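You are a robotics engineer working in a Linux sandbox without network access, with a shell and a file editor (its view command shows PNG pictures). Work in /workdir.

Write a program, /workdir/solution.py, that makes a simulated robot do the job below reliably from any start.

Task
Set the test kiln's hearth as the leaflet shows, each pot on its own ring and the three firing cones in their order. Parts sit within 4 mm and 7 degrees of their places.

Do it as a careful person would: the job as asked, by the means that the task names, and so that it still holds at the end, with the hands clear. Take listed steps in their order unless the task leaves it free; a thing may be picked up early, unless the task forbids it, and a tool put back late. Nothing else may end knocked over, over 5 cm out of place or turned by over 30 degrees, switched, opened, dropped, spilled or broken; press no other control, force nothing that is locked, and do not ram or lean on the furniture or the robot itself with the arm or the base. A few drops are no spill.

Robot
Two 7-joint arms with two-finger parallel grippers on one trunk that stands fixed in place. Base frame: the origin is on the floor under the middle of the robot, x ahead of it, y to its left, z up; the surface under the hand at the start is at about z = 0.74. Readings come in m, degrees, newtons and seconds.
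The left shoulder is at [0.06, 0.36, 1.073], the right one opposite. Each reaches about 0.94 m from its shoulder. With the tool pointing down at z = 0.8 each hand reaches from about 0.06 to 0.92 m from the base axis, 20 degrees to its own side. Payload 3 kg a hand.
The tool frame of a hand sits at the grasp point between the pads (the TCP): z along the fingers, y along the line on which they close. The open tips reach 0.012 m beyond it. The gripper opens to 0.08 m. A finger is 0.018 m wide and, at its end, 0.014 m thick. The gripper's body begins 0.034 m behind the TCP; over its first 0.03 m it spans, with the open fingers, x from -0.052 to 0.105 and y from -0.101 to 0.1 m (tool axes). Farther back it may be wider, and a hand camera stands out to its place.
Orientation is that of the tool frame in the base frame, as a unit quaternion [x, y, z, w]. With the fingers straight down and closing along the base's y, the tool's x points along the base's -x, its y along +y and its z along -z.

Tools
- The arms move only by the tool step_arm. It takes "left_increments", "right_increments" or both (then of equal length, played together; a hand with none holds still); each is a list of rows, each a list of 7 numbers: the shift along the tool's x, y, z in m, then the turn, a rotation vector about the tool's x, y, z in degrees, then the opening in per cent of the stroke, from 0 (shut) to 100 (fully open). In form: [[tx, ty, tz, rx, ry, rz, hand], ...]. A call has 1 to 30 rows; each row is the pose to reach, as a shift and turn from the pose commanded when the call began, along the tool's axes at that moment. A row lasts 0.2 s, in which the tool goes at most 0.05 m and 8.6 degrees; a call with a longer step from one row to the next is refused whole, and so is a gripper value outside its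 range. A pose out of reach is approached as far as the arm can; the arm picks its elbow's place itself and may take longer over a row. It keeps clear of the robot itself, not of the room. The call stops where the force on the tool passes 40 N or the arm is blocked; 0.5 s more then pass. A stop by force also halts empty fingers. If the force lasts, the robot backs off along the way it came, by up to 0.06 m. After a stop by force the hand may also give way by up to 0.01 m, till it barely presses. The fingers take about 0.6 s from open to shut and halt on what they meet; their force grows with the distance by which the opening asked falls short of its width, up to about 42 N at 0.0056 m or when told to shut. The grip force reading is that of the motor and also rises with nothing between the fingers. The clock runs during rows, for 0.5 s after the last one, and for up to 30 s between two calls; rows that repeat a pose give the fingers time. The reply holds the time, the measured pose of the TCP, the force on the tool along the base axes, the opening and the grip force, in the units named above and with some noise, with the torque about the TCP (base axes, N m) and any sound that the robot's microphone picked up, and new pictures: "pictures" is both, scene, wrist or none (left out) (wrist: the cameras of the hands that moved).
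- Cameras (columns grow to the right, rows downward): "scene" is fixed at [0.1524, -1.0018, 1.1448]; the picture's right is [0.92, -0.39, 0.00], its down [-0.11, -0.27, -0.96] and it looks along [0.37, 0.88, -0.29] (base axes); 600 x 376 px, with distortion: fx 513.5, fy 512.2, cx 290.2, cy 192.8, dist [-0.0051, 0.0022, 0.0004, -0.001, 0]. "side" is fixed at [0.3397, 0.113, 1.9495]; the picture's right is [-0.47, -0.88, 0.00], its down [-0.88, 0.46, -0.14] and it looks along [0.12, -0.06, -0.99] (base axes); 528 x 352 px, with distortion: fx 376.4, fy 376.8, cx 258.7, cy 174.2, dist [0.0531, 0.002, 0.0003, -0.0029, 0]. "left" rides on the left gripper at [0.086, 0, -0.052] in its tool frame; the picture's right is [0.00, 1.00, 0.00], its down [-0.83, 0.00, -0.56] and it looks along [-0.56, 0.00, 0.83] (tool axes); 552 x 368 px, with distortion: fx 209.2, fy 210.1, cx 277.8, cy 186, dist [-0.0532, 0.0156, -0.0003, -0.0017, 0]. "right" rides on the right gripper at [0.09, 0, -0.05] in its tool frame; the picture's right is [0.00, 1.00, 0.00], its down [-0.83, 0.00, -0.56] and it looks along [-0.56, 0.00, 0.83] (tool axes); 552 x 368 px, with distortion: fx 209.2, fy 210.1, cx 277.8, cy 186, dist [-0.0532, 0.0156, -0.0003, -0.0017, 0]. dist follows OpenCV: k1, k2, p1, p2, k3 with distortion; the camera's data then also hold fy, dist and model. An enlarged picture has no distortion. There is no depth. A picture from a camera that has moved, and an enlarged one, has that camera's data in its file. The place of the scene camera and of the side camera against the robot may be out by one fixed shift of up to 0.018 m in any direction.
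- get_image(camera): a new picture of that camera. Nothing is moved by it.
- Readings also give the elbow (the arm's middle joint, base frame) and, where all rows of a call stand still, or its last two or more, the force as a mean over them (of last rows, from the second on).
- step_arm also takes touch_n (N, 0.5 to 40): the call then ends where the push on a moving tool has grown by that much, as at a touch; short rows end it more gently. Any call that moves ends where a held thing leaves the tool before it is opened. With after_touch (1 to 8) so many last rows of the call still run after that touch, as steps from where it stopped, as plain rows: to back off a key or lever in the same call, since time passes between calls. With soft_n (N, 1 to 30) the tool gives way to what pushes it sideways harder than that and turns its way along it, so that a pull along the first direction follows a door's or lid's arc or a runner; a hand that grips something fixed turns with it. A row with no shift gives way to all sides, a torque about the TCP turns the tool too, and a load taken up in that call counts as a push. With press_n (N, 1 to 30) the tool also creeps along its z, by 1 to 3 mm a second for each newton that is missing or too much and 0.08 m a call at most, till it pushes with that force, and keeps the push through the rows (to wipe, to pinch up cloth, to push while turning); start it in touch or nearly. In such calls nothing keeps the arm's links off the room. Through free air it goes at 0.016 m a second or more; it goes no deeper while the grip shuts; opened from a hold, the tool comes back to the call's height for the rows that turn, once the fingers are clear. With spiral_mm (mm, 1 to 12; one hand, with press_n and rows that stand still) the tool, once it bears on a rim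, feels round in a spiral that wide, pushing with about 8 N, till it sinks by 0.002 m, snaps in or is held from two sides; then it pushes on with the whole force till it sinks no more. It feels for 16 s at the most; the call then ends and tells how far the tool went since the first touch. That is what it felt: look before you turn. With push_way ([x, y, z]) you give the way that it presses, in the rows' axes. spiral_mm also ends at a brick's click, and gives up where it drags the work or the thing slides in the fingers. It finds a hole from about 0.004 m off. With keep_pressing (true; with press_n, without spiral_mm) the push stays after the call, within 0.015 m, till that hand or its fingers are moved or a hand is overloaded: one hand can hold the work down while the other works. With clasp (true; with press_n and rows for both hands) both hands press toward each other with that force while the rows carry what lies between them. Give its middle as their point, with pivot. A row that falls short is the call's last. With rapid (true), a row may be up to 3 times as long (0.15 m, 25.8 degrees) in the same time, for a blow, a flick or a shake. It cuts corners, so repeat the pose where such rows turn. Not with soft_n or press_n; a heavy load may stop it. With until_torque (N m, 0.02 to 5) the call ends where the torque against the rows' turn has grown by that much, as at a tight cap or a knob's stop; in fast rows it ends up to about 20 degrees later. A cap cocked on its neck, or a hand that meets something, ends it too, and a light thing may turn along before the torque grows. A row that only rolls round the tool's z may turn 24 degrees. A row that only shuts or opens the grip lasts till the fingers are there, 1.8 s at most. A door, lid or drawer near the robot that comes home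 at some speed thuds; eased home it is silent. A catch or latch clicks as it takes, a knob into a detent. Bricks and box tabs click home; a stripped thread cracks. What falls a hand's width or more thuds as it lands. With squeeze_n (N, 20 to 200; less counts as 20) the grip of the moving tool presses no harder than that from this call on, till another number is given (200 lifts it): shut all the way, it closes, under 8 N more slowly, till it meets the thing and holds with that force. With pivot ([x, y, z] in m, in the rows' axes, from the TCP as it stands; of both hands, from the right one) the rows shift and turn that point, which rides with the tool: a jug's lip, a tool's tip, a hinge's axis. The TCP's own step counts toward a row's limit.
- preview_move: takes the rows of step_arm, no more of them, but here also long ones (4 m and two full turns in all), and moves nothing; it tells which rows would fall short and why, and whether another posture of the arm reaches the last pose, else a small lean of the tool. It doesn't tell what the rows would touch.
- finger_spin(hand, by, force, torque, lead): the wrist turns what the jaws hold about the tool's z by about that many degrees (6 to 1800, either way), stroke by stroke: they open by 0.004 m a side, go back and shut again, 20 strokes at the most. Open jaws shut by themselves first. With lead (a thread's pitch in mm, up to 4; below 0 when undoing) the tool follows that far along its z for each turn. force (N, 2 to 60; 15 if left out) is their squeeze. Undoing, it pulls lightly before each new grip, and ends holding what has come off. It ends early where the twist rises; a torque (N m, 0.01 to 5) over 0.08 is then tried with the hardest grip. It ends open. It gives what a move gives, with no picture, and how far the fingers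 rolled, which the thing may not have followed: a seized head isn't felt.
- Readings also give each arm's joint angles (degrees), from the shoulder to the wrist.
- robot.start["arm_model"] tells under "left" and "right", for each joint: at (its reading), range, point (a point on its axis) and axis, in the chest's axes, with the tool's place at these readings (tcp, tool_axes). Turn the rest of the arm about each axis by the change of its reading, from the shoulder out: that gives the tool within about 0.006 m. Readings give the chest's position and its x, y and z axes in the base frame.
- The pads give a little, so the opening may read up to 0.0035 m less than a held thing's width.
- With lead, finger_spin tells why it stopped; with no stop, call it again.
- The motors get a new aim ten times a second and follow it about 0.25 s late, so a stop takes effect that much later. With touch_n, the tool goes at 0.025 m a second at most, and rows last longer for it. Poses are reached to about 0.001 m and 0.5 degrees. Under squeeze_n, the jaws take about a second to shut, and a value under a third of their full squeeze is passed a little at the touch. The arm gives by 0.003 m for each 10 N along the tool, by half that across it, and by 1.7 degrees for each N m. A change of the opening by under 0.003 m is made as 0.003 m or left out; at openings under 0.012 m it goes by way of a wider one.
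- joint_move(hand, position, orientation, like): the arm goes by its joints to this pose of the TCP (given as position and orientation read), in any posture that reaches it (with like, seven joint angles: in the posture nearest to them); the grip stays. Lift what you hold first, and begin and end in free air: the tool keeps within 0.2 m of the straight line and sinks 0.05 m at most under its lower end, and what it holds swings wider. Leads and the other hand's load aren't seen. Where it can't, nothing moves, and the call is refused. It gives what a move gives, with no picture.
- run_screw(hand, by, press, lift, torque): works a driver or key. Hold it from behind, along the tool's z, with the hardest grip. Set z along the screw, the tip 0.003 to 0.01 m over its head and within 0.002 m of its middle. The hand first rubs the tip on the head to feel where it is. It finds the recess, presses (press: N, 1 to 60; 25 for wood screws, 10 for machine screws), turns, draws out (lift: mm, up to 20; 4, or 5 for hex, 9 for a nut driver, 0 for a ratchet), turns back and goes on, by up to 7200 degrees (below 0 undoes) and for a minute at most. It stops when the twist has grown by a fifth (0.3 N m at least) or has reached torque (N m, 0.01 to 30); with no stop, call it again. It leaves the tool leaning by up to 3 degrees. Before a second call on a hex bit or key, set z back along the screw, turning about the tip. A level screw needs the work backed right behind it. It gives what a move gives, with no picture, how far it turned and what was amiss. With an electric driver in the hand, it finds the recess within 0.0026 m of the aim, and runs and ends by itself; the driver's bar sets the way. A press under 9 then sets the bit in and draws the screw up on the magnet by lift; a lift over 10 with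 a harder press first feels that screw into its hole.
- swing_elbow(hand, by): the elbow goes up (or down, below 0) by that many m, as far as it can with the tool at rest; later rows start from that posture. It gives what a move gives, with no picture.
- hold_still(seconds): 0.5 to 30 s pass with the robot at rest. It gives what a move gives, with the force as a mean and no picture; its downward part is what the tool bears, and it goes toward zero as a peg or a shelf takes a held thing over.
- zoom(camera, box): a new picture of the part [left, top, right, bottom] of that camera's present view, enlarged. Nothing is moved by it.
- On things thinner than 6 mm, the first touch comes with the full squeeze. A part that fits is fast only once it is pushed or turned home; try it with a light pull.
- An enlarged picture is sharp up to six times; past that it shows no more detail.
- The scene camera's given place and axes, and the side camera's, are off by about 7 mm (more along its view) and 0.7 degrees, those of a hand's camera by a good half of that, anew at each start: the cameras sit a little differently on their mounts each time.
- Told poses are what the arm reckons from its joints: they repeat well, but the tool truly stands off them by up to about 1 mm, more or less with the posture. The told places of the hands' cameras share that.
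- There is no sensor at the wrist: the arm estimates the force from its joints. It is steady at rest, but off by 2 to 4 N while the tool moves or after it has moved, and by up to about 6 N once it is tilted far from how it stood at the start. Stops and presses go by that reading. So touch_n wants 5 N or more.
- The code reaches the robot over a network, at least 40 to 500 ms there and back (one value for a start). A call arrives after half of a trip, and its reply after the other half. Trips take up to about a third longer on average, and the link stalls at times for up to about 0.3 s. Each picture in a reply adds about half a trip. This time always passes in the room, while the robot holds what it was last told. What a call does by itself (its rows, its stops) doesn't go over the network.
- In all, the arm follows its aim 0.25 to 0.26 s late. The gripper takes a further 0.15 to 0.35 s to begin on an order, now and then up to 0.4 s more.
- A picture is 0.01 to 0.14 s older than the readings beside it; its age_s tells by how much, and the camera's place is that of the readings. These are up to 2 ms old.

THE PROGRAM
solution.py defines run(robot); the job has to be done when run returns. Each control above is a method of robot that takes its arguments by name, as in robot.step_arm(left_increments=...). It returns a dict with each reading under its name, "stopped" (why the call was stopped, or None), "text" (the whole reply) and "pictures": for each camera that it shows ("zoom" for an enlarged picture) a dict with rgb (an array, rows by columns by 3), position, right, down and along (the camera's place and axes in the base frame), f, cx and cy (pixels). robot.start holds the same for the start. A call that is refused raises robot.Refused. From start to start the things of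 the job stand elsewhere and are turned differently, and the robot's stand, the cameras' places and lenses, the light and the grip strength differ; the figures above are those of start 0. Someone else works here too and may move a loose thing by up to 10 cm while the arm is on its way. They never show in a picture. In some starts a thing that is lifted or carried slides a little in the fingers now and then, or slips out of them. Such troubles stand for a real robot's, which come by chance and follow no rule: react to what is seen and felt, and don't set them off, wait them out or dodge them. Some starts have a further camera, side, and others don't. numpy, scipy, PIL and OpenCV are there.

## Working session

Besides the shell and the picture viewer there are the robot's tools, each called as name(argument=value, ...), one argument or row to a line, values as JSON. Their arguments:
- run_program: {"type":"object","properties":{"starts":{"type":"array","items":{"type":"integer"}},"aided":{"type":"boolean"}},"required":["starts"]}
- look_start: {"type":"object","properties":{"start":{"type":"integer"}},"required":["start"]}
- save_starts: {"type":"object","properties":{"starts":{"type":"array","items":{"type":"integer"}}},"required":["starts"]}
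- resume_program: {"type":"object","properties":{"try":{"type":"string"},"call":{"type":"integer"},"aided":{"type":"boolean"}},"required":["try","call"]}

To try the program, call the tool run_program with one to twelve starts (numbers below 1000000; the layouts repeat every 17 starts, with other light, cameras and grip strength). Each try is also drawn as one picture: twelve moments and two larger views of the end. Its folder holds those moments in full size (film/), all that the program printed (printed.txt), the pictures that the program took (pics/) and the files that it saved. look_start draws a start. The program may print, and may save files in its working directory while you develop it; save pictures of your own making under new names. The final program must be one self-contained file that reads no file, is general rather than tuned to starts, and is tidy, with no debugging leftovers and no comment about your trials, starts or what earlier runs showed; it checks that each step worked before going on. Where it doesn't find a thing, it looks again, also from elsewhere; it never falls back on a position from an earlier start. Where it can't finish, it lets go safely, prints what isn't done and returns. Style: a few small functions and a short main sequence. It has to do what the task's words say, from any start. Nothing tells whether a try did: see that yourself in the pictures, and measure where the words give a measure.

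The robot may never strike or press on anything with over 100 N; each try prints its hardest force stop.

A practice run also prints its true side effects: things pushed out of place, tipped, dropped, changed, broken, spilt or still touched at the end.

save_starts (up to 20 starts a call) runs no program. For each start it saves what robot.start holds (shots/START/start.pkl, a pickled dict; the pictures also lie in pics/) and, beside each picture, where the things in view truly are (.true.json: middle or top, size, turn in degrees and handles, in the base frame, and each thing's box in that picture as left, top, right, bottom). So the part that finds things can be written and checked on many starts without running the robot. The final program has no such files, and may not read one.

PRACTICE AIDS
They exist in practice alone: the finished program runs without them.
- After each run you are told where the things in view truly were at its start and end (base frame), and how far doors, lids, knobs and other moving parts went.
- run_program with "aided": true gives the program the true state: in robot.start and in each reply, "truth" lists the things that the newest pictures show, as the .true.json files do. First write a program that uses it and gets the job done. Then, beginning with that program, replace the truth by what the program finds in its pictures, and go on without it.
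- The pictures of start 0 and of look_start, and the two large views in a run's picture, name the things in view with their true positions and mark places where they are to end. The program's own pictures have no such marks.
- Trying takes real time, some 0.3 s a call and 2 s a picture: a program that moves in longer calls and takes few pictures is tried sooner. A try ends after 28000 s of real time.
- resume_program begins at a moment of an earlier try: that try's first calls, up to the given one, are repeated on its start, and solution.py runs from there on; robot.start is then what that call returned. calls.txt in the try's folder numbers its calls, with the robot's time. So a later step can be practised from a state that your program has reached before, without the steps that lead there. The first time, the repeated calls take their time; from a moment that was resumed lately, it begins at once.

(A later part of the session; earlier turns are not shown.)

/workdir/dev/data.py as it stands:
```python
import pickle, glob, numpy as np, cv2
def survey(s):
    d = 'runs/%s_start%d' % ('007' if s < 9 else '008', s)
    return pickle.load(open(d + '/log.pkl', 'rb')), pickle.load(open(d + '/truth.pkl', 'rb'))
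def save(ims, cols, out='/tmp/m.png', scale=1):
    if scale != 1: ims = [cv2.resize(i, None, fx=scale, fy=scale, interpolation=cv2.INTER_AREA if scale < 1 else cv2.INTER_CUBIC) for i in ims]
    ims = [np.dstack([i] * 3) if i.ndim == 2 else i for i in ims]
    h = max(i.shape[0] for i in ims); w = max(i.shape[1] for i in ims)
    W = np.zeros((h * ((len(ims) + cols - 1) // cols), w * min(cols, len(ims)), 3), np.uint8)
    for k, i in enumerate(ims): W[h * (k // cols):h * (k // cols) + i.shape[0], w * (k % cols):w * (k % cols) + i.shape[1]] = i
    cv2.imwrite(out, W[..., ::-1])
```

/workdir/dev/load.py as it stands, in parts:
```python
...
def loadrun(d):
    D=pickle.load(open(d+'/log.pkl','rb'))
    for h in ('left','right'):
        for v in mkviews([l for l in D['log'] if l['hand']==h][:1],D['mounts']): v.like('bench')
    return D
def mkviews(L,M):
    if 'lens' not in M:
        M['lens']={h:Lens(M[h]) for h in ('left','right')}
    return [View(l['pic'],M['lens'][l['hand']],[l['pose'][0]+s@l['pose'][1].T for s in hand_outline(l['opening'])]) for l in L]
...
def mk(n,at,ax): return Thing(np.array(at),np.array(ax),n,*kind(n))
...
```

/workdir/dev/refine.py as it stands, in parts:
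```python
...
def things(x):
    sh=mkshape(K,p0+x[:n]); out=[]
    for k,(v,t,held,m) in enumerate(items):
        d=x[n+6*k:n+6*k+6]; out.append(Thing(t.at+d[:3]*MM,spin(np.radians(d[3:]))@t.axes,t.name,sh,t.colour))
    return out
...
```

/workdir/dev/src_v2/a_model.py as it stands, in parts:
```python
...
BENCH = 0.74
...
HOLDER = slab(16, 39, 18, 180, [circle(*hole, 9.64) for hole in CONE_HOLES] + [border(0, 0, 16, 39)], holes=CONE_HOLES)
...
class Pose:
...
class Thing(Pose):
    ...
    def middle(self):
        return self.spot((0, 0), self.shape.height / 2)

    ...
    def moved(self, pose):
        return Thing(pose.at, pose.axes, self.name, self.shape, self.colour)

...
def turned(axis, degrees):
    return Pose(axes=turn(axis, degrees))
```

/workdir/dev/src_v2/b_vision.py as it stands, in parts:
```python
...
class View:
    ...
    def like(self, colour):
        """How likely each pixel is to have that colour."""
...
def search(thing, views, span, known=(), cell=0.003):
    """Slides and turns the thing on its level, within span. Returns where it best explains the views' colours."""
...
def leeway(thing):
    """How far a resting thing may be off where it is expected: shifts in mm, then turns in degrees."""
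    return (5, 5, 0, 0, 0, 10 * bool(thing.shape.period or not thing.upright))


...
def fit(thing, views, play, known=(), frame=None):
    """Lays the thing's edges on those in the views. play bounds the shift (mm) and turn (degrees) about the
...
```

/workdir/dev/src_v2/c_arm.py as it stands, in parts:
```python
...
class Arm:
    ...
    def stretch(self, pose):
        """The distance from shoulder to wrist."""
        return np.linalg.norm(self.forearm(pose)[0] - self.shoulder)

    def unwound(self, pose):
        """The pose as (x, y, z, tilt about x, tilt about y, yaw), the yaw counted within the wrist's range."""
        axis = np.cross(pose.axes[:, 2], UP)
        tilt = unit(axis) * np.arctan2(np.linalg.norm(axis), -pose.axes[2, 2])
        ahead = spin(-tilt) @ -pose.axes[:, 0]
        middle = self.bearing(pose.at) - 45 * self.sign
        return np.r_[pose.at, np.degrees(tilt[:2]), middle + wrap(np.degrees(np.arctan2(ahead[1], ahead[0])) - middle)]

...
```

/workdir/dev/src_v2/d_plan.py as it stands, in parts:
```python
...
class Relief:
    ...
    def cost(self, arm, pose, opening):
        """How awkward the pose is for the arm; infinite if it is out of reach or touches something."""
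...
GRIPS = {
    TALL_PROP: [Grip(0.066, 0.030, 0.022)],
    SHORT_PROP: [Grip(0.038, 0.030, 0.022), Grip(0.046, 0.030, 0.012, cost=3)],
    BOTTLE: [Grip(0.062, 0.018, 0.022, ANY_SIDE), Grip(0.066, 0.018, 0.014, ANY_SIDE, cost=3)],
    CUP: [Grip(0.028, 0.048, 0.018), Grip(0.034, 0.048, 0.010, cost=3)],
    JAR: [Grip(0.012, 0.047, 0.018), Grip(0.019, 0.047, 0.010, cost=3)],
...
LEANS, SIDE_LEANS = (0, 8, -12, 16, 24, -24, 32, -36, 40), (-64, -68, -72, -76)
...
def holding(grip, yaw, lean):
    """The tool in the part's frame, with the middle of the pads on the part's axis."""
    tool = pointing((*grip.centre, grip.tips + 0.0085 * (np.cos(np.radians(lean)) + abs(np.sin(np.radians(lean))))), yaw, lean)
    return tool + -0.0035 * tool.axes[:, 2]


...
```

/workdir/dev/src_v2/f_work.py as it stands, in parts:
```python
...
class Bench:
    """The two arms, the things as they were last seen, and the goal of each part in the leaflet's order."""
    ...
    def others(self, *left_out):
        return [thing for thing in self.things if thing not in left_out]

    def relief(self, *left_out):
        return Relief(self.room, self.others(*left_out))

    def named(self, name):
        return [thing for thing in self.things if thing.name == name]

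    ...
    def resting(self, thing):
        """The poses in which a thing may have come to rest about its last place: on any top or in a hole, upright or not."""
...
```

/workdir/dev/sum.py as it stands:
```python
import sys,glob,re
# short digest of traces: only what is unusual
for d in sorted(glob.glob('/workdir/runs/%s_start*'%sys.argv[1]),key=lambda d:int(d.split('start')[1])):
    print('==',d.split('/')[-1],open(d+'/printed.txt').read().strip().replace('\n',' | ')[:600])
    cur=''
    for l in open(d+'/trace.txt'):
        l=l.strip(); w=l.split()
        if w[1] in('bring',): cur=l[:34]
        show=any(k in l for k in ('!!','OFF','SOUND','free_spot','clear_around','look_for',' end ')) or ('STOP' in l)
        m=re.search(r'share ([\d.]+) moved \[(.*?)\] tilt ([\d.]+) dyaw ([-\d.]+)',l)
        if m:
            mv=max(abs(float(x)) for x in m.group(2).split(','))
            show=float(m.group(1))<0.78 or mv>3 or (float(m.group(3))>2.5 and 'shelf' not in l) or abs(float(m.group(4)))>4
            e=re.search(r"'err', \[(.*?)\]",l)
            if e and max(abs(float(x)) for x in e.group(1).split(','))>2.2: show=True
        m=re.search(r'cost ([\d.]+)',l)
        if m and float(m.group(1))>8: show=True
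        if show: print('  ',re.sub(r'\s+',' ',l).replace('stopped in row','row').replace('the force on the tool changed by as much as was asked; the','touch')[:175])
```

```bash
cd /workdir && python3 dev/sum.py 022 | grep -v "STOP row 1[678] .*0.008" | cut -c1-190
```

```text
== 022_start102 the short prop slipped from the fingers
   118 preview: right hand would fall short: row 3, 4, 5 (row 3: joint 7 at its end (1 is at the shoulder); short by 0.04 m and 49.0 degrees; another posture of the arm reaches t
   149 fit blue bottle held share 1.00 moved [-0.7, -2.1, 0.9] tilt 2.8 dyaw 0.4 z 0.7951 ('err', [0.5, -0.3, 0.1], 1, 0)
   198 preview: left hand would fall short: row 3, 4, 5 (row 3: joint 7 at its end (1 is at the shoulder); short by 0.044 m and 52.0 degrees; another posture of the arm reaches t
   207 STOP row 4 (left hand): the held thing left the tool; the commanded pose is now the [0.8, 0.0403, 0.8334] [0.0, 1.0, -0.5] 0.0035
   207 look_for short prop
   219 -> look_for short prop middle [0.799 0.04 0.779] upright True axis [0. 0. 1.] err [0.1, -0.8, 0.3] tilt 0
   423 fit lid share 0.71 moved [-0.0, 0.4, 0.0] tilt 0.0 dyaw 0.0 z 0.9750 ('err', [0.6, -1.1, 0.0], 0, '')
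   528 fit lid share 0.76 moved [0.2, 0.6, 0.0] tilt 0.0 dyaw 0.0 z 0.9750 ('err', [0.7, -0.5, 0.0], 0, '')
   532 end elbow y 0.4348 hearth [ 0.58566926 -0.00085627 0.74001155] cpu 58 real 781
== 022_start103 the red cup is not where it was
   47 free_spot short prop
   47 -> free_spot [0.505 0.33 0.74 ]
   60 STOP row 5 (left hand): touch c [0.5058, 0.3311, 0.7907] [-0.5, -0.3, 0.3] 0.03
   63 free_spot jar
   63 -> free_spot [ 0.594 -0.49 0.74 ]
   77 STOP row 6 (right hand): touch [0.5941, -0.4903, 0.7642] [1.1, -0.7, 0.9] 0.0477
   80 free_spot lid
   80 !! NoWay no way was found to take the lid to its place
   198 free_spot lid
   198 !! NoWay no way was found to take the lid to its place
   290 fit red cup share 0.10 moved [-3.4, 1.8, 0.0] tilt 0.0 dyaw 0.0 z 0.7400 ('err', [62.2, 1.7, 0.0], 0, '')
   290 !! Lost the red cup is not where it was
   290 look_for red cup
   301 -> look_for red cup middle [ 0.381 -0.429 0.763] upright True axis [0. 0. 1.] err [0.3, -0.2, 0.0] tilt 0
   363 free_spot lid
   363 !! NoWay no way was found to take the lid to its place
   452 preview: left hand would fall short: row 3, 4, 5 (row 3: joint 7 at its end (1 is at the shoulder); short by 0.038 m and 47.0 degrees; another posture of the arm reaches t
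   469 STOP row 6 (left hand): touch c [0.5869, 0.0348, 1.0018] [-0.1, 1.0, 0.7] 0.0084
   476 fit pink cone share 0.80 moved [1.7, -0.4, 0.0] tilt 0.0 dyaw 4.2 z 0.9490
   516 STOP row 15 (right hand): touch [0.5863, -0.0142, 0.9881] [0.4, -0.3, 1.8] 0.0084
   525 fit lid share 0.74 moved [0.1, 1.0, 0.0] tilt 0.0 dyaw 0.0 z 0.9750 ('err', [-0.6, 0.0, 0.0], 0, '')
   526 fit pink cone share 0.87 moved [-1.9, 0.4, 0.0] tilt 0.0 dyaw -4.4 z 0.9490
   529 end elbow y 0.512 hearth [0.5845094 0.04998039 0.74000754] cpu 120 real 959
== 022_start104 the yellow cup is not where it was
   47 free_spot short prop
   47 -> free_spot [0.555 0.39 0.74 ]
   60 STOP row 7 (left hand): touch c [0.5553, 0.3912, 0.7901] [-2.1, 0.1, 0.7] 0.03
   63 free_spot lid
   63 -> free_spot [ 0.603 -0.61 0.74 ]
   325 fit yellow cup share 0.28 moved [3.7, -3.7, 0.0] tilt 0.0 dyaw 0.0 z 0.7400 ('err', [-5.0, -62.5, 0.0], 0, '')
   325 !! Lost the yellow cup is not where it was
   325 look_for yellow cup
   335 -> look_for yellow cup middle [ 0.544 -0.236 0.763] upright True axis [0. 0. 1.] err [-1.2, -0.6, 0.0] tilt 0
   466 fit pink cone share 0.77 moved [-2.5, -1.9, 0.0] tilt 0.0 dyaw 3.5 z 0.9490
   473 fit pink cone share 0.77 moved [0.4, -0.1, 0.0] tilt 0.0 dyaw 1.3 z 0.9490
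   536 end elbow y 0.476 hearth [ 0.63431514 -0.05033858 0.74000933] cpu 74 real 958
== 022_start105 the lid is not where it was
   181 fit three-ring shelf held share 0.96 moved [-0.7, 6.1, 0.2] tilt 3.5 dyaw 0.2 z 0.9147 ('err', [-0.6, -1.8, -0.3], 3, 0)
   373 fit jar held share 0.87 moved [-0.3, -2.4, 1.0] tilt 0.2 dyaw 0.0 z 0.9596 ('err', [-1.4, -3.0, 0.6], 0, '')
   385 fit lid share 0.11 moved [1.8, 1.2, 0.0] tilt 0.0 dyaw 0.0 z 0.7400 ('err', [64.8, -0.1, 0.0], 0, '')
   385 !! Lost the lid is not where it was
   385 look_for lid
   395 -> look_for lid middle [ 0.669 -0.444 0.753] upright True axis [0. 0. 1.] err [-0.6, -0.7, 0.0] tilt 0
   409 fit lid held share 0.72 moved [0.8, -0.1, 0.4] tilt 0.8 dyaw 0.2 z 0.9946 ('err', [0.6, -0.8, -0.4], 1, '')
   451 STOP row 18 (left hand): touch [0.7371, 0.0604, 1.0014] [0.2, -0.8, 0.7] 0.0064
   485 end elbow y 0.508 hearth [0.73510179 0.09891178 0.74000433] cpu 57 real 824
== 022_start106 the tall prop slipped from the fingers | the short prop slipped from the fingers | the short prop is not where it was | Stopped because the short prop was not found again. No
   91 STOP row 4 (left hand): the held thing left the tool; the commanded pose is now the [0.4517, 0.1857, 0.8733] [-1.2, -1.3, -2.1] 0.0
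   91 look_for tall prop
   102 -> look_for tall prop middle [0.452 0.186 0.793] upright True axis [0. 0. 1.] err [0.2, -0.6, 0.3] tilt 0
   261 STOP row 6 (left hand): the held thing left the tool; the commanded pose is now the [0.5249, 0.3369, 0.8809] [-0.9, 0.1, -2.0] 0.0
   261 look_for short prop
   272 -> look_for short prop middle [0.555 0.376 0.754] upright False axis [-0.63 -0.78 0.07] err [-3.4, -6.3, -0.7] tilt 90
   273 free_spot short prop
   273 -> free_spot [0.575 0.399 0.74 ]
   278 fit short prop share 0.61 moved [-0.6, -0.3, 0.0] tilt 86.0 dyaw 0.5 z 0.7516 ('err', [-3.7, -6.7, -0.7], 90, '')
   278 !! Lost the short prop is not where it was
   278 look_for short prop
   309 !! Trouble the short prop was not found again
   309 !! Trouble the short prop was not found again
   309 end elbow y 0.48 hearth [ 6.35713480e-01 -5.05257287e-04 7.40015376e-01] cpu 59 real 536
== 022_start107 the jar is not where it was
   47 free_spot jar
   47 -> free_spot [ 0.604 -0.47 0.74 ]
   60 STOP row 6 (right hand): touch [0.6026, -0.4684, 0.7649] [0.6, 1.0, 1.6] 0.0453
   164 fit blue bottle held share 1.00 moved [1.4, -1.7, 0.7] tilt 2.7 dyaw -0.0 z 0.7945 ('err', [0.5, 1.1, 0.4], 1, 0)
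   197 fit three-ring shelf held share 1.00 moved [-3.4, 4.5, 0.8] tilt 3.9 dyaw 1.6 z 0.9130 ('err', [0.4, -0.0, 0.0], 4, 0)
   383 fit jar share 0.52 moved [-2.7, -2.0, 0.0] tilt 0.0 dyaw 0.0 z 0.7400 ('err', [6.0, 50.9, 0.0], 0, '')
   383 !! Lost the jar is not where it was
   383 look_for jar
   393 -> look_for jar middle [ 0.596 -0.522 0.759] upright True axis [0. 0. 1.] err [1.2, -0.1, 0.0] tilt 0
   449 fit pink cone share 0.88 moved [-3.7, 2.6, 0.0] tilt 0.0 dyaw -0.6 z 0.9490
   522 end elbow y 0.459 hearth [ 0.63588668 -0.04956612 0.74001597] cpu 66 real 839
== 022_start108 Stopped because no way was found to take the cone holder to its place. Not set: cone holder, jar, lid, pink cone, yellow cone, green cone
   46 free_spot red cup
   46 !! NoWay no way was found to take the red cup to its place
   46 free_spot cone holder
   46 !! NoWay no way was found to take the cone holder to its place
   46 free_spot lid
   46 -> free_spot [ 0.625 -0.459 0.74 ]
   59 STOP row 7 (right hand): touch [0.6244, -0.4609, 0.7668] [-0.9, -0.5, 0.2] 0.0132
   120 preview: right hand would fall short: row 6, 7 (row 6: joint 7 at its end (1 is at the shoulder); short by 0.057 m and 41.0 degrees; another posture of the arm reaches the
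   121 preview: right hand would fall short: row 5, 6 (row 5: joint 7 at its end (1 is at the shoulder); short by 0.069 m and 51.0 degrees; another posture of the arm reaches the
   122 take right cost 9.6 tips 62 pick [-30. -20. 123.] place 165.0
   185 free_spot red cup
   185 !! NoWay no way was found to take the red cup to its place
   185 free_spot cone holder
   185 !! NoWay no way was found to take the cone holder to its place
   189 take_shelf left cost 8.1 hold [-11.7, 89.4, 4.0] [ 0.31 -0.95 -0. ]
   274 take right cost 9.8 tips 28 pick [-31. -18. 120.] place 180.0
   337 free_spot cone holder
   337 !! NoWay no way was found to take the cone holder to its place
   355 fit top shelf held share 0.96 moved [-0.2, 3.9, 0.4] tilt 3.7 dyaw 0.1 z 0.9801 ('err', [0.1, 1.9, 0.1], 4, 0)
   368 fit top shelf held share 0.91 moved [0.2, 0.7, 1.0] tilt 0.1 dyaw -0.1 z 0.9370 ('err', [-0.8, 2.8, 1.0], 0, 0)
   371 clear_around cone holder
   371 !! NoWay no way was found to take the cone holder to its place
   371 end elbow y 0.4679 hearth [0.78498939 0.00111749 0.74000742] cpu 159 real 824
== 022_start109 
   48 free_spot short prop
   48 -> free_spot [0.653 0.309 0.74 ]
   61 STOP row 5 (left hand): touch c [0.6524, 0.309, 0.7908] [2.5, -0.2, 0.0] 0.0296
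   64 free_spot short prop
   64 -> free_spot [0.713 0.469 0.74 ]
   82 free_spot lid
   82 -> free_spot [ 0.84 -0.431 0.74 ]
   97 STOP row 5 (right hand): touch [0.8398, -0.4308, 0.768] [-1.4, 1.0, 0.0] 0.0132
   205 fit blue bottle held share 1.00 moved [1.4, -0.7, 1.2] tilt 2.7 dyaw 0.1 z 0.7947 ('err', [0.5, -0.1, 0.7], 2, 0)
   237 fit three-ring shelf held share 0.96 moved [-0.8, -3.9, 1.3] tilt 3.7 dyaw -0.7 z 0.9150 ('err', [1.0, -1.1, 0.0], 4, 0)
   317 fit red cup held share 0.78 moved [-0.2, -0.5, 1.1] tilt 0.8 dyaw 0.1 z 0.8907 ('err', [0.5, -2.5, 0.7], 1, '')
   430 fit jar held share 0.87 moved [-0.7, -2.9, 1.4] tilt 0.6 dyaw -0.0 z 0.9592 ('err', [0.0, -3.4, 1.2], 0, '')
   538 fit yellow cone share 0.74 moved [-2.1, -1.0, 0.0] tilt 0.0 dyaw 4.9 z 0.9490
   540 end elbow y 0.5021 hearth [0.73607709 0.04892704 0.74001438] cpu 85 real 884
== 022_start110 the short prop slipped from the fingers
   47 free_spot cone holder
   47 -> free_spot [0.54 0.4 0.74]
   48 take left cost 10.0 tips 9 pick [ 0. -0. -76.] place -90.0
   60 STOP row 6 (left hand): touch c [0.5395, 0.4004, 0.7616] [-1.3, 1.9, 2.5] 0.0313
   77 STOP row 9 (right hand): touch [0.7947, -0.0784, 0.8656] [1.8, -0.6, 1.5] 0.0299
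   166 fit blue bottle held share 0.98 moved [2.2, -1.0, 0.7] tilt 2.6 dyaw 0.0 z 0.7938 ('err', [-0.7, 1.3, 0.7], 0, 0)
   185 take_shelf left cost 10.1 hold [-1.3, 88.8, 4.0] [ 0.44 -0.9 -0. ]
   260 STOP row 4 (left hand): the held thing left the tool; the commanded pose is now the [0.6122, 0.2398, 0.8609] [0.2, -0.2, -0.2] 0.0142
   260 look_for short prop
   271 -> look_for short prop middle [0.613 0.24 0.779] upright True axis [0. 0. 1.] err [0.6, 0.1, 0.3] tilt 0
   372 fit top shelf held share 0.91 moved [0.7, -5.4, 0.4] tilt 3.6 dyaw -0.8 z 0.9804 ('err', [0.4, 0.8, 0.4], 4, 0)
   458 fit pink cone held share 1.00 moved [-1.2, -0.6, -3.4] tilt 0.6 dyaw -0.2 z 0.9722
   460 STOP row 18 (right hand): touch [0.735, -0.0132, 0.9927] [1.0, 1.6, 2.7] 0.0078
   463 fit pink cone share 0.81 moved [-3.9, -2.3, 0.0] tilt 0.0 dyaw -2.9 z 0.9490
   535 fit pink cone share 0.83 moved [2.0, 1.5, 0.0] tilt 0.0 dyaw -5.3 z 0.9490
   536 fit yellow cone share 0.76 moved [0.0, 0.6, 0.0] tilt 0.0 dyaw 1.2 z 0.9490
   562 fit pink cone share 0.75 moved [-2.7, -0.7, 0.0] tilt 0.0 dyaw 3.5 z 0.9490
   563 fit yellow cone share 0.76 moved [-0.5, 0.1, 0.0] tilt 0.0 dyaw -0.0 z 0.9490
   564 fit green cone share 0.74 moved [-0.4, 0.1, 0.0] tilt 0.0 dyaw -0.2 z 0.9490
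   589 fit pink cone share 0.76 moved [0.1, 0.1, 0.0] tilt 0.0 dyaw 0.7 z 0.9490
   592 end elbow y 0.4959 hearth [7.35253519e-01 3.27827628e-04 7.40015319e-01] cpu 65 real 962
== 022_start111 
   47 free_spot lid
   47 -> free_spot [ 0.443 -0.22 0.74 ]
   48 preview: right hand would fall short: row 3, 4, 5 (row 3: joint 7 at its end (1 is at the shoulder); short by 0.032 m and 43.0 degrees; another posture of the arm reaches t
   49 preview: right hand would fall short: row 3, 4, 5 (row 3: joint 7 at its end (1 is at the shoulder); short by 0.041 m and 50.0 degrees; another posture of the arm reaches t
   50 preview: right hand would fall short: row 3, 4, 5 (row 3: joint 7 at its end (1 is at the shoulder); short by 0.024 m and 33.0 degrees; another posture of the arm reaches t
   61 fit lid held share 0.73 moved [0.4, -0.4, -0.7] tilt 0.9 dyaw 0.1 z 0.7542 ('err', [0.9, -0.7, -0.8], 0, '')
   63 STOP row 6 (right hand): touch [0.4415, -0.2194, 0.7692] [-1.5, 0.5, -2.0] 0.0133
   126 fit black bottle share 1.00 moved [0.2, -0.5, 0.0] tilt 0.0 dyaw -5.2 z 0.7400 ('err', [0.8, -0.9, 0.0], 0, -1)
   446 fit pink cone share 0.76 moved [0.4, 0.1, 0.0] tilt 0.0 dyaw -0.9 z 0.9490
   508 fit lid share 0.76 moved [0.1, 0.4, 0.0] tilt 0.0 dyaw 0.0 z 0.9750 ('err', [0.0, -0.3, 0.0], 0, '')
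   512 end elbow y 0.485 hearth [ 6.35294232e-01 -1.50382328e-04 7.40012382e-01] cpu 61 real 829
== 022_start112 the tall prop slipped from the fingers
   47 free_spot cone holder
   47 -> free_spot [0.492 0.25 0.74 ]
   58 fit cone holder held share 1.00 moved [0.8, -1.8, -1.8] tilt 4.1 dyaw -0.5 z 0.7521
   60 STOP row 5 (left hand): touch c [0.4857, 0.2289, 0.7619] [1.9, 1.8, 0.4] 0.0316
   75 STOP row 4 (right hand): the held thing left the tool; the commanded pose is now the [0.4584, -0.002, 0.8733] [-0.2, -1.4, -1.3] 0.0077
   75 look_for tall prop
   86 -> look_for tall prop middle [ 0.445 -0.001 0.793] upright True axis [0. 0. 1.] err [0.3, 0.9, 0.3] tilt 0
   190 fit blue bottle held share 0.94 moved [2.9, -2.4, 0.8] tilt 3.1 dyaw -0.1 z 0.7952 ('err', [0.7, 1.2, 0.2], 1, 0)
   369 fit top shelf held share 0.96 moved [-1.2, -6.5, 0.9] tilt 3.8 dyaw -1.0 z 0.9818 ('err', [1.1, 0.1, -0.2], 4, 0)
   472 fit pink cone held share 1.00 moved [0.2, 0.0, 0.6] tilt 2.8 dyaw -0.1 z 0.9763
   491 fit yellow cone held share 0.94 moved [-0.1, -0.5, 0.1] tilt 3.2 dyaw -0.5 z 0.9750
   523 fit lid share 0.71 moved [0.3, 0.6, 0.0] tilt 0.0 dyaw 0.0 z 0.9750 ('err', [0.8, 1.2, 0.0], 0, '')
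   527 end elbow y 0.4921 hearth [0.58572956 0.05044784 0.74001414] cpu 60 real 837
== 022_start113 the cone holder slipped from the fingers | the white cup slipped from the fingers | Stopped because no way was found to take the white cup to its place. Not set: white cup, y
   47 free_spot cone holder
   47 -> free_spot [ 0.54 -0.471 0.74 ]
   48 take right cost 14.1 tips 9 pick [ -8. -9. 141.] place 90.0
   56 STOP row 4 (right hand): the held thing left the tool; the commanded pose is now the [0.6569, 0.1649, 0.8269] [-0.1, -1.6, -0.5] 0.0178
   56 look_for cone holder
   67 -> look_for cone holder middle [0.667 0.156 0.749] upright True axis [0. 0. 1.]
   71 take right cost 13.2 tips 9 pick [ -8. -9. 139.] place 90.0
   84 STOP row 6 (right hand): touch [0.5407, -0.4703, 0.7634] [-1.4, -0.5, 0.1] 0.0312
   87 free_spot lid
   87 -> free_spot [ 0.62 -0.511 0.74 ]
   101 STOP row 6 (right hand): touch [0.6207, -0.5091, 0.7676] [-0.8, -0.4, -1.0] 0.0132
   334 STOP row 5 (right hand): the held thing left the tool; the commanded pose is now the [0.6926, -0.6024, 0.8635] [-1.3, -0.1, -2.7] 0.013
   334 look_for white cup
   345 -> look_for white cup middle [ 0.72 -0.646 0.763] upright False axis [ 0.56 -0.81 0.16] err [-0.9, -0.4, 0.2] tilt 76
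   347 free_spot white cup
   347 !! NoWay no way was found to take the white cup to its place
   347 clear_around white cup
   347 !! NoWay no way was found to take the white cup to its place
   347 end elbow y 0.495 hearth [ 0.73465117 -0.05057559 0.74001428] cpu 61 real 635
```

```bash
cd /workdir && cat dev/load.py dev/raw.py && sed -n '/^261 look_for/,$p' runs/022_start106/trace.txt | cut -c1-180 && python3 - <<'E'
import pickle
for r in ('106','113'):
    D=pickle.load(open(f'/workdir/runs/022_start{r}/log.pkl','rb'))
    print([l['call'] for l in D['log']][-22:])
E
```

```text
import sys, glob, pickle
sys.path.insert(0, '/workdir/dev')
from data import *
for _f in sorted(glob.glob('/workdir/src/[a-y]_*.py')):
    exec(compile(open(_f).read(), _f, 'exec'), globals())
np.set_printoptions(suppress=True, precision=4, linewidth=170)
def box_(x0,x1,y0,y1,z0,z1): return np.array(list(itertools.product((x0,x1),(y0,y1),(z0,z1))))*MM
def hand_solids(w):
    h=w/2/MM; out=[]
    for s in (1,-1):
        out.append(np.r_[box_(-12,12,s*(h-3),s*(h+16),-8,15),box_(-14,14,s*h,s*(h+29),-36,-30)])
    out.append(box_(-36,36,-104,104,-40,-31))
    return out
def views_of(L,mounts,tag=None,w=0.08):
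    return [View(l['pic'],mounts[l['hand']],[l['pose'][0]+s@l['pose'][1].T for s in hand_solids(l.get('opening',w))]) for l in L if tag is None or l['tag']==tag]
def draw(view,things,mask=False,scale=1):
    im=view.picture['rgb'].copy()
    if mask: im=(im*(0.6+0.4*view.clear()[...,None])).astype(np.uint8)
    if scale!=1: im=cv2.resize(im,None,fx=scale,fy=scale,interpolation=cv2.INTER_CUBIC)
    for t in things:
        p,n,_=features(t,view)
        for u in (view.project(t.world(p))+0.5)*scale-0.5:
            if abs(u).max()<5000: cv2.circle(im,(int(u[0]*16),int(u[1]*16)),10,(0,255,255),-1,cv2.LINE_AA,4)
    return im[::-1,::-1]
class FakeArm:
    def __init__(s, side): s.side=side; s.mount=np.zeros(9)
def latest(s, lo=13):
    return sorted(d for d in glob.glob('/workdir/runs/*_start%d'%s) if int(d.split('/')[-1][:3])>=lo)[-1]
def loadrun(d):
    D=pickle.load(open(d+'/log.pkl','rb'))
    for h in ('left','right'):
        for v in mkviews([l for l in D['log'] if l['hand']==h][:1],D['mounts']): v.like('bench')
    return D
def mkviews(L,M):
    if 'lens' not in M:
        M['lens']={h:Lens(M[h]) for h in ('left','right')}
    return [View(l['pic'],M['lens'][l['hand']],[l['pose'][0]+s@l['pose'][1].T for s in hand_outline(l['opening'])]) for l in L]
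def from_truth(T):
    out=[]
    for o in T:
        n=o['name']
        sh,col=(TALL_PROP,'tan') if 'tall' in n else (SHORT_PROP,'brown') if 'short' in n else (BOTTLE,n.split()[0]) if 'bottle' in n else (CUP,n.split()[0]) if 'cup' in n else (MIDDLE_SHELF,'white') if 'three' in n else (TOP_SHELF,'white') if 'top' in n else (LID,'brown') if 'lid' in n else (JAR,'brown')
        out.append(Thing(np.array([*o['centre'][:2],o['foot_top_z'][0]]),turn('z',o['yaw']+(90 if 'shelf' in n else 0)),n,sh,col))
    return out
KINDS={'hearth':(HEARTH,'brick'),'three-ring shelf':(MIDDLE_SHELF,'white'),'top shelf':(TOP_SHELF,'white'),'short prop':(SHORT_PROP,'brown'),'tall prop':(TALL_PROP,'tan'),'jar':(JAR,'brown'),'lid':(LID,'brown'),'rack':(RACK,'tan'),'holder':(HOLDER,'brick')}
def world_of(s):
    out=[]
    for n,at,ax in pickle.load(open('/workdir/dev/worlds/world%d.pkl'%s,'rb')):
        sh,c=KINDS.get(n) or ({'cup':CUP,'bottle':BOTTLE}[n.split()[1]],n.split()[0])
        out.append(Thing(at,ax,n,sh,c))
    return out
def kind(n):
    if n=='cone holder': return HOLDER,'brick'
    if n=='stand': return STAND,''
    return KINDS.get(n) or ({'cup':CUP,'bottle':BOTTLE,'cone':CONE}[n.split()[1]],n.split()[0])
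def mk(n,at,ax): return Thing(np.array(at),np.array(ax),n,*kind(n))
def showcalls(D,calls,out='/tmp/m.png',cols=3,which='after',scale=1,over=True):
    ims=[]
    for l in D['log']:
        if l['call'] in calls:
            v=mkviews([l],D['mounts'])[0]
            im=np.ascontiguousarray(draw(v,[mk(f['name'],*f[which]) for f in l.get('fits',[])] if over else [],mask=over,scale=scale))
            cv2.putText(im,str(l['call']),(4,16),0,0.55,(255,255,0),1); ims.append(im)
    h=max(i.shape[0] for i in ims); w=max(i.shape[1] for i in ims)
    W=np.zeros((h*((len(ims)+cols-1)//cols),w*min(cols,len(ims)),3),np.uint8)
    for k,i in enumerate(ims): W[h*(k//cols):h*(k//cols)+i.shape[0],w*(k%cols):w*(k%cols)+i.shape[1]]=i
    cv2.imwrite(out,W[...,::-1])
import sys,pickle,cv2,numpy as np
a=sys.argv[1:]; cols=4
if a[0]=='-c': cols=int(a[1]); a=a[2:]
D=pickle.load(open('/workdir/runs/'+a[0]+'/log.pkl','rb')); ims=[]
for l in D['log']:
    if str(l['call']) in a[1:]:
        im=np.ascontiguousarray(cv2.resize(l['pic']['rgb'],(480,320),interpolation=cv2.INTER_AREA)[::-1,::-1,::-1]); cv2.putText(im,str(l['call']),(4,16),0,0.55,(0,255,255),1); ims.append(im)
cols=min(cols,len(ims)); ims+=[0*ims[0]]*(-len(ims)%cols)
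cv2.imwrite('/tmp/m.png',np.vstack([np.hstack(ims[i:i+cols]) for i in range(0,len(ims),cols)]))
261 look_for short prop
272   -> look_for short prop middle [0.555 0.376 0.754] upright False axis [-0.63 -0.78  0.07] err [-3.4, -6.3, -0.7] tilt 90
273 free_spot short prop
273   -> free_spot [0.575 0.399 0.74 ]
274 take left cost 3.3 tips 37 pick [ 18. -13.  51.] place -60.0
278   fit short prop  share 0.61 moved [-0.6, -0.3, 0.0] tilt 86.0 dyaw 0.5 z 0.7516 ('err', [-3.7, -6.7, -0.7], 90, '')
278   !! Lost the short prop is not where it was
278 look_for short prop
309   !! Trouble the short prop was not found again
309   !! Trouble the short prop was not found again
309 end elbow y 0.48 hearth [ 6.35713480e-01 -5.05257287e-04  7.40015376e-01] cpu 59 real 536
[255, 257, 265, 267, 270, 272, 276, 278, 282, 284, 287, 289, 291, 293, 295, 297, 299, 301, 303, 305, 307, 309]
[257, 259, 265, 270, 274, 276, 282, 287, 293, 295, 301, 306, 310, 312, 318, 323, 328, 330, 338, 340, 343, 345]
```

```bash
cd /workdir && python3 dev/raw.py -c 4 022_start106 265 267 270 272 276 278 282 284 && cp /tmp/m.png /tmp/m1.png && python3 dev/raw.py -c 4 022_start113 338 340 343 345 && python3 -c "
import cv2,numpy as np
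cv2.imwrite('/tmp/m.png',np.vstack([cv2.imread('/tmp/m1.png'),cv2.imread('/tmp/m.png')]))"
```

```text
(no output)
```

View /tmp/m.png

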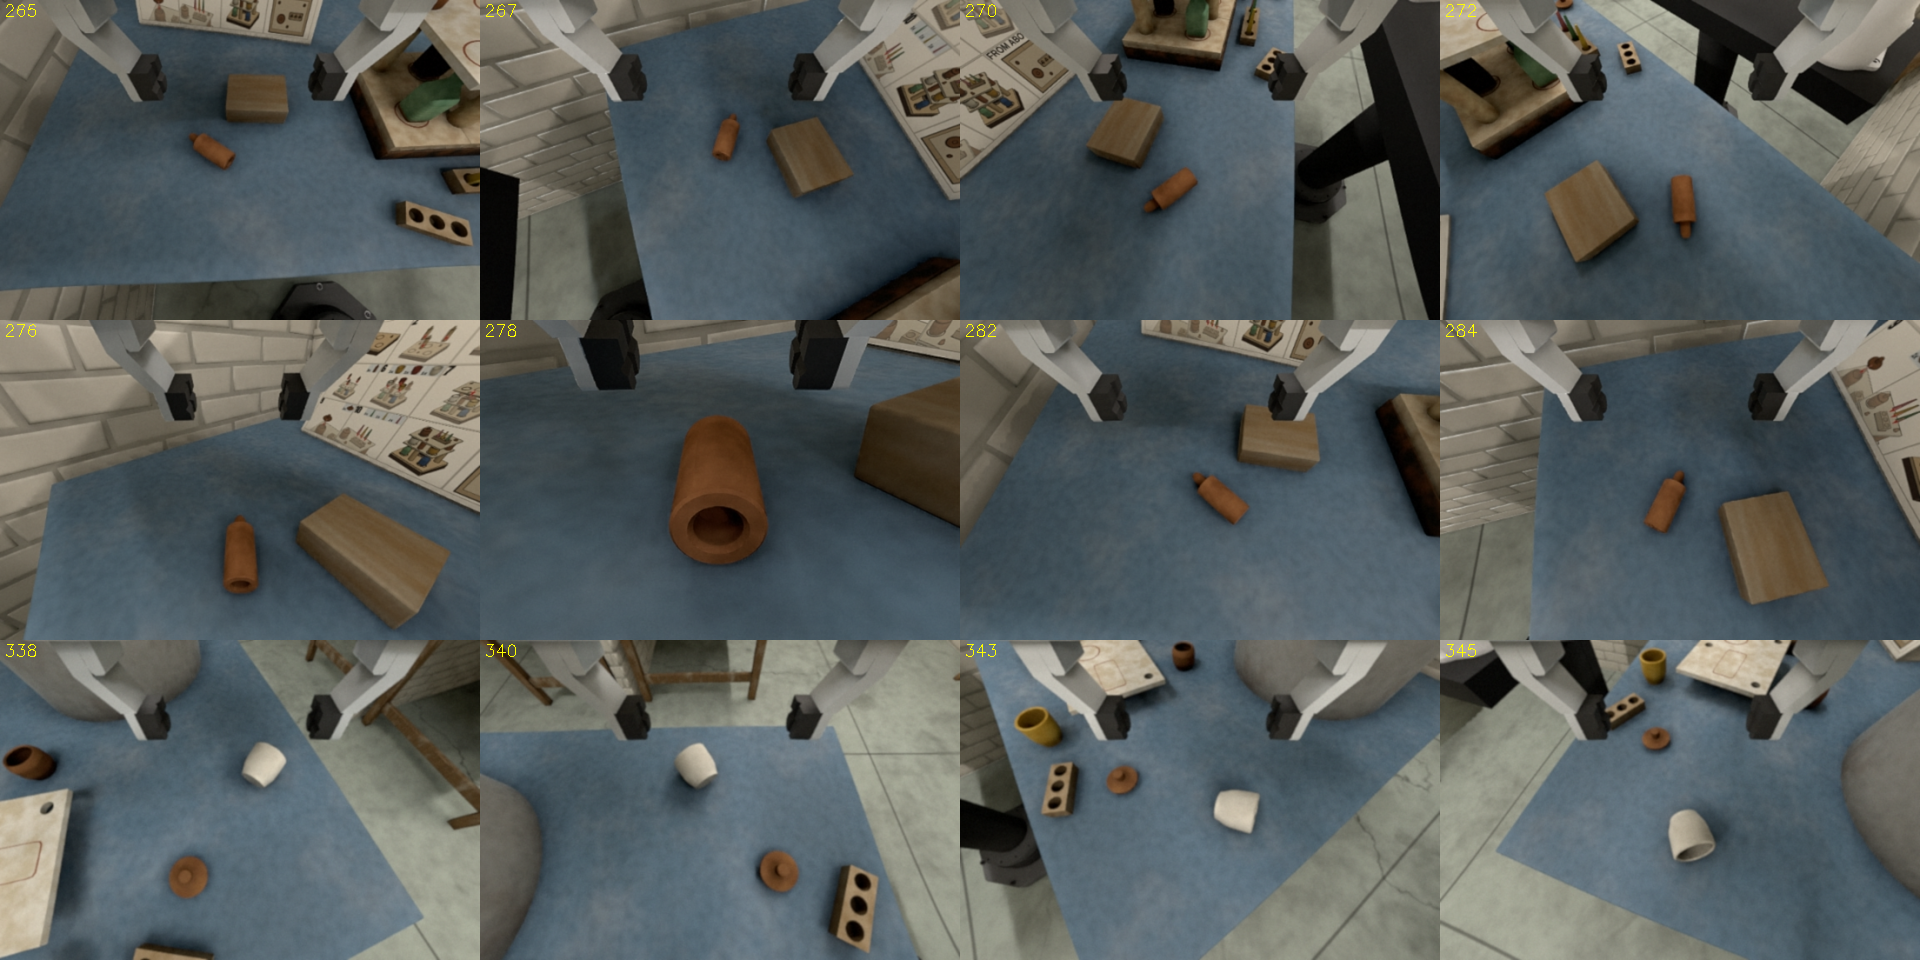

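```bash
cd /workdir && cat >> dev/load.py <<'E'
class FakeRobot:
    class Refused(Exception): pass
    def __init__(s): s.start=pickle.load(open('/workdir/shots/0/start.pkl','rb'))
def bench_at(D,call):
    call=max(c for c in D['states'] if c<=call); S=D['states'][call]
    b=Bench(FakeRobot()); b.things=[mk(*t) for t in S['things']]; b.hearth=b.things[0]; b.front=S['front']
    b.room=np.where(D['room'],BENCH+0.34,BENCH).astype(np.float32)
    b.goals={b.things[k]:Pose(at,ax) for k,at,ax in S['steps']}
    return b
E
cat > /tmp/a.py <<'E'
import sys; sys.path.insert(0,'/workdir/dev')
from load import *
D=loadrun('/workdir/runs/022_start106'); b=bench_at(D,261)
t=[t for t in b.named('short prop') if t.at[2]<0.75][0]
for calls in ((265,267,270,272),(282,284,287,289)):
    views=mkviews([l for l in D['log'] if l['call'] in calls],D['mounts'])
    known=b.others(t)
    gs=sorted((g for p in b.resting(t) for g in search(t.moved(p),views,(0.13,0.13),known)),key=lambda g:-g[0])
    for s,g in gs[:8]:
        m0=g.middle.copy(); a0=g.axes[:,2].copy()
        sh=fit(g,views,leeway(g) if g.upright else (5,5,2,7,7,12),known)
        print('%.2f %.2f'%(s,sh),m0,a0,g.middle,g.axes[:,2])
    print()
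ims=[np.hstack([v.picture['rgb'],(255*np.dstack([v.like('brown'),v.like('red'),v.like('black')])).astype(np.uint8)])[::-1,::-1] for v in views[:2]]
cv2.imwrite('/tmp/m.png',np.vstack(ims)[...,::-1])
D=loadrun('/workdir/runs/022_start108'); b=bench_at(D,371)
t=b.named('cone holder')[0]; g=b.goals[t]; print(t.at,t.yaw,g.at,[ (x.name,x.at) for x in b.things if np.linalg.norm(x.at-t.at)<0.13])
rel=b.relief(t)
for arm in b.arms:
  for grip in GRIPS[HOLDER][:2]:
    for lean in LEANS:
        holds=[turned('z',a)@holding(grip,grip.yaws[0],lean) for a in (0,180)]
        print(arm.side,grip.width,lean,' '.join('%.3f/%.0f/%.1f'%(arm.stretch(p@h),arm.unwound(p@h)[5],rel.cost(arm,p@h,grip.width+grip.spare)) for p in (t,g) for h in holds))
E
OMP_NUM_THREADS=1 python3 /tmp/a.py
```

```text
0.51 0.26 [0.5612 0.3694 0.755 ] [-0.9135 -0.4067  0.    ] [0.559  0.373  0.7535] [-0.8902 -0.4527  0.0505]
0.50 0.19 [0.5215 0.3367 0.755 ] [0.6691 0.7431 0.    ] [0.516  0.3397 0.7555] [ 0.6053  0.794  -0.0569]
0.49 0.27 [0.5638 0.3584 0.755 ] [-1.  0.  0.] [0.5638 0.3618 0.7545] [-0.9963 -0.0798  0.0328]
0.48 0.52 [0.5559 0.3772 0.755 ] [-0.6691 -0.7431  0.    ] [0.5545 0.3756 0.7542] [-0.6267 -0.7767  0.0637]
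0.48 0.17 [0.5283 0.3328 0.755 ] [0.309  0.9511 0.    ] [0.5231 0.3268 0.7555] [ 0.2183  0.9744 -0.0536]
0.34 0.29 [0.5462 0.3644 0.7793] [0. 0. 1.] [0.5514 0.3694 0.7793] [0. 0. 1.]
0.33 0.24 [0.5612 0.3854 0.7793] [0. 0. 1.] [0.5621 0.3848 0.7793] [0. 0. 1.]
0.21 0.20 [0.5732 0.3974 0.7793] [0. 0. 1.] [0.5705 0.3954 0.7793] [0. 0. 1.]

0.48 0.26 [0.5612 0.3694 0.755 ] [-0.9135 -0.4067  0.    ] [0.561  0.3751 0.755 ] [-0.8993 -0.4365 -0.0256]
0.47 0.18 [0.515  0.3773 0.755 ] [ 0.809  -0.5878  0.    ] [0.5106 0.3793 0.7562] [ 0.7371 -0.6645  0.1227]
0.47 0.18 [0.5215 0.3367 0.755 ] [0.6691 0.7431 0.    ] [0.5218 0.3354 0.7526] [0.6194 0.7845 0.0301]
0.47 0.16 [0.536  0.4043 0.755 ] [ 0.809  -0.5878  0.    ] [0.5348 0.4092 0.7545] [ 0.8492 -0.524   0.065 ]
0.46 0.20 [0.5638 0.3614 0.755 ] [-1.  0.  0.] [0.5642 0.3643 0.7544] [-0.9944 -0.0982 -0.0397]
0.31 0.23 [0.5612 0.3854 0.7793] [0. 0. 1.] [0.5623 0.3855 0.7793] [0. 0. 1.]
0.29 0.21 [0.5462 0.3614 0.7793] [0. 0. 1.] [0.5438 0.3623 0.7793] [0. 0. 1.]
0.22 0.22 [0.5732 0.3974 0.7793] [0. 0. 1.] [0.5707 0.395  0.7793] [0. 0. 1.]

[0.6558 0.0703 0.74  ] -10.626378547362455 [ 0.7851 -0.0389  0.944 ] [('green bottle', array([0.7409, 0.0659, 0.78  ])), ('tall prop', array([0.726 , 0.0012, 0.78  ])), ('cone holder', array([0.6558, 0.0703, 0.74  ])), ('yellow cone', array([ 0.6031, -0.0107,  0.745 ]))]
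left 0.0315 0 0.585/79/inf 0.585/-101/inf 0.746/90/inf 0.746/-90/inf
left 0.0315 8 0.593/79/inf 0.579/-101/inf 0.761/90/inf 0.731/-90/inf
left 0.0315 -12 0.578/79/inf 0.598/-101/inf 0.724/90/inf 0.769/-90/inf
left 0.0315 16 0.603/79/inf 0.577/-101/inf 0.777/90/inf 0.718/-90/inf
left 0.0315 24 0.616/79/inf 0.578/-101/inf 0.793/90/inf 0.707/-90/inf
left 0.0315 -24 0.578/79/inf 0.616/-101/inf 0.707/90/inf 0.793/-90/inf
left 0.0315 32 0.629/79/inf 0.581/-101/inf 0.808/90/inf 0.697/-90/inf
left 0.0315 -36 0.583/79/inf 0.636/-101/inf 0.693/90/inf 0.816/-90/inf
left 0.0315 40 0.644/79/inf 0.586/-101/inf 0.824/90/inf 0.689/-90/inf
left 0.078 0 0.584/-11/inf 0.584/-191/inf 0.746/0/inf 0.746/-180/inf
left 0.078 8 0.560/-11/inf 0.611/-191/inf 0.720/0/inf 0.774/-180/inf
left 0.078 -12 0.625/-11/inf 0.549/-191/inf 0.788/0/inf 0.707/-180/3.5
left 0.078 16 0.540/-11/inf 0.640/-191/inf 0.696/0/2.1 0.802/-180/inf
left 0.078 24 0.531/-11/inf 0.670/-191/inf 0.674/0/0.5 0.829/-180/inf
left 0.078 -24 0.670/-11/inf 0.531/-191/inf 0.829/0/inf 0.674/-180/0.9
left 0.078 32 0.569/-11/inf 0.701/-191/inf 0.656/0/1.5 0.857/-180/inf
left 0.078 -36 0.716/-11/inf 0.586/-191/inf 0.870/0/inf 0.649/-180/1.1
left 0.078 40 0.586/-11/inf 0.732/-191/inf 0.643/0/inf 0.883/-180/inf
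right 0.0315 0 0.656/79/inf 0.656/259/inf 0.711/90/3.6 0.711/-90/inf
right 0.0315 8 0.638/79/inf 0.676/259/inf 0.699/90/2.4 0.724/-90/inf
right 0.0315 -12 0.687/79/inf 0.630/259/inf 0.731/90/inf 0.694/-90/inf
right 0.0315 16 0.623/79/inf 0.699/259/inf 0.689/90/1.3 0.738/-90/inf
right 0.0315 24 0.614/79/inf 0.722/259/inf 0.680/90/0.4 0.751/-90/inf
right 0.0315 -24 0.722/79/inf 0.614/259/inf 0.751/90/inf 0.680/-90/inf
right 0.0315 32 0.611/79/inf 0.747/259/inf 0.673/90/0.4 0.765/-90/inf
right 0.0315 -36 0.759/79/inf 0.611/259/inf 0.771/90/inf 0.670/-90/inf
right 0.0315 40 0.612/79/inf 0.771/259/inf 0.667/90/0.4 0.778/-90/inf
right 0.078 0 0.655/-11/inf 0.655/169/inf 0.712/0/3.7 0.712/180/3.9
right 0.078 8 0.638/-11/inf 0.675/169/inf 0.684/0/1.0 0.741/180/inf
right 0.078 -12 0.685/-11/inf 0.630/169/inf 0.755/0/inf 0.671/180/0.8
right 0.078 16 0.624/-11/inf 0.696/169/inf 0.659/0/0.5 0.770/180/inf
right 0.078 24 0.615/-11/inf 0.719/169/inf 0.636/0/0.4 0.799/180/inf
right 0.078 -24 0.719/-11/inf 0.615/169/inf 0.799/0/inf 0.636/180/1.0
right 0.078 32 0.612/-11/inf 0.742/169/inf 0.618/0/1.4 0.827/180/inf
right 0.078 -36 0.754/-11/inf 0.612/169/inf 0.841/0/inf 0.611/180/1.2
right 0.078 40 0.612/-11/inf 0.766/169/inf 0.607/0/inf 0.855/180/inf
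```

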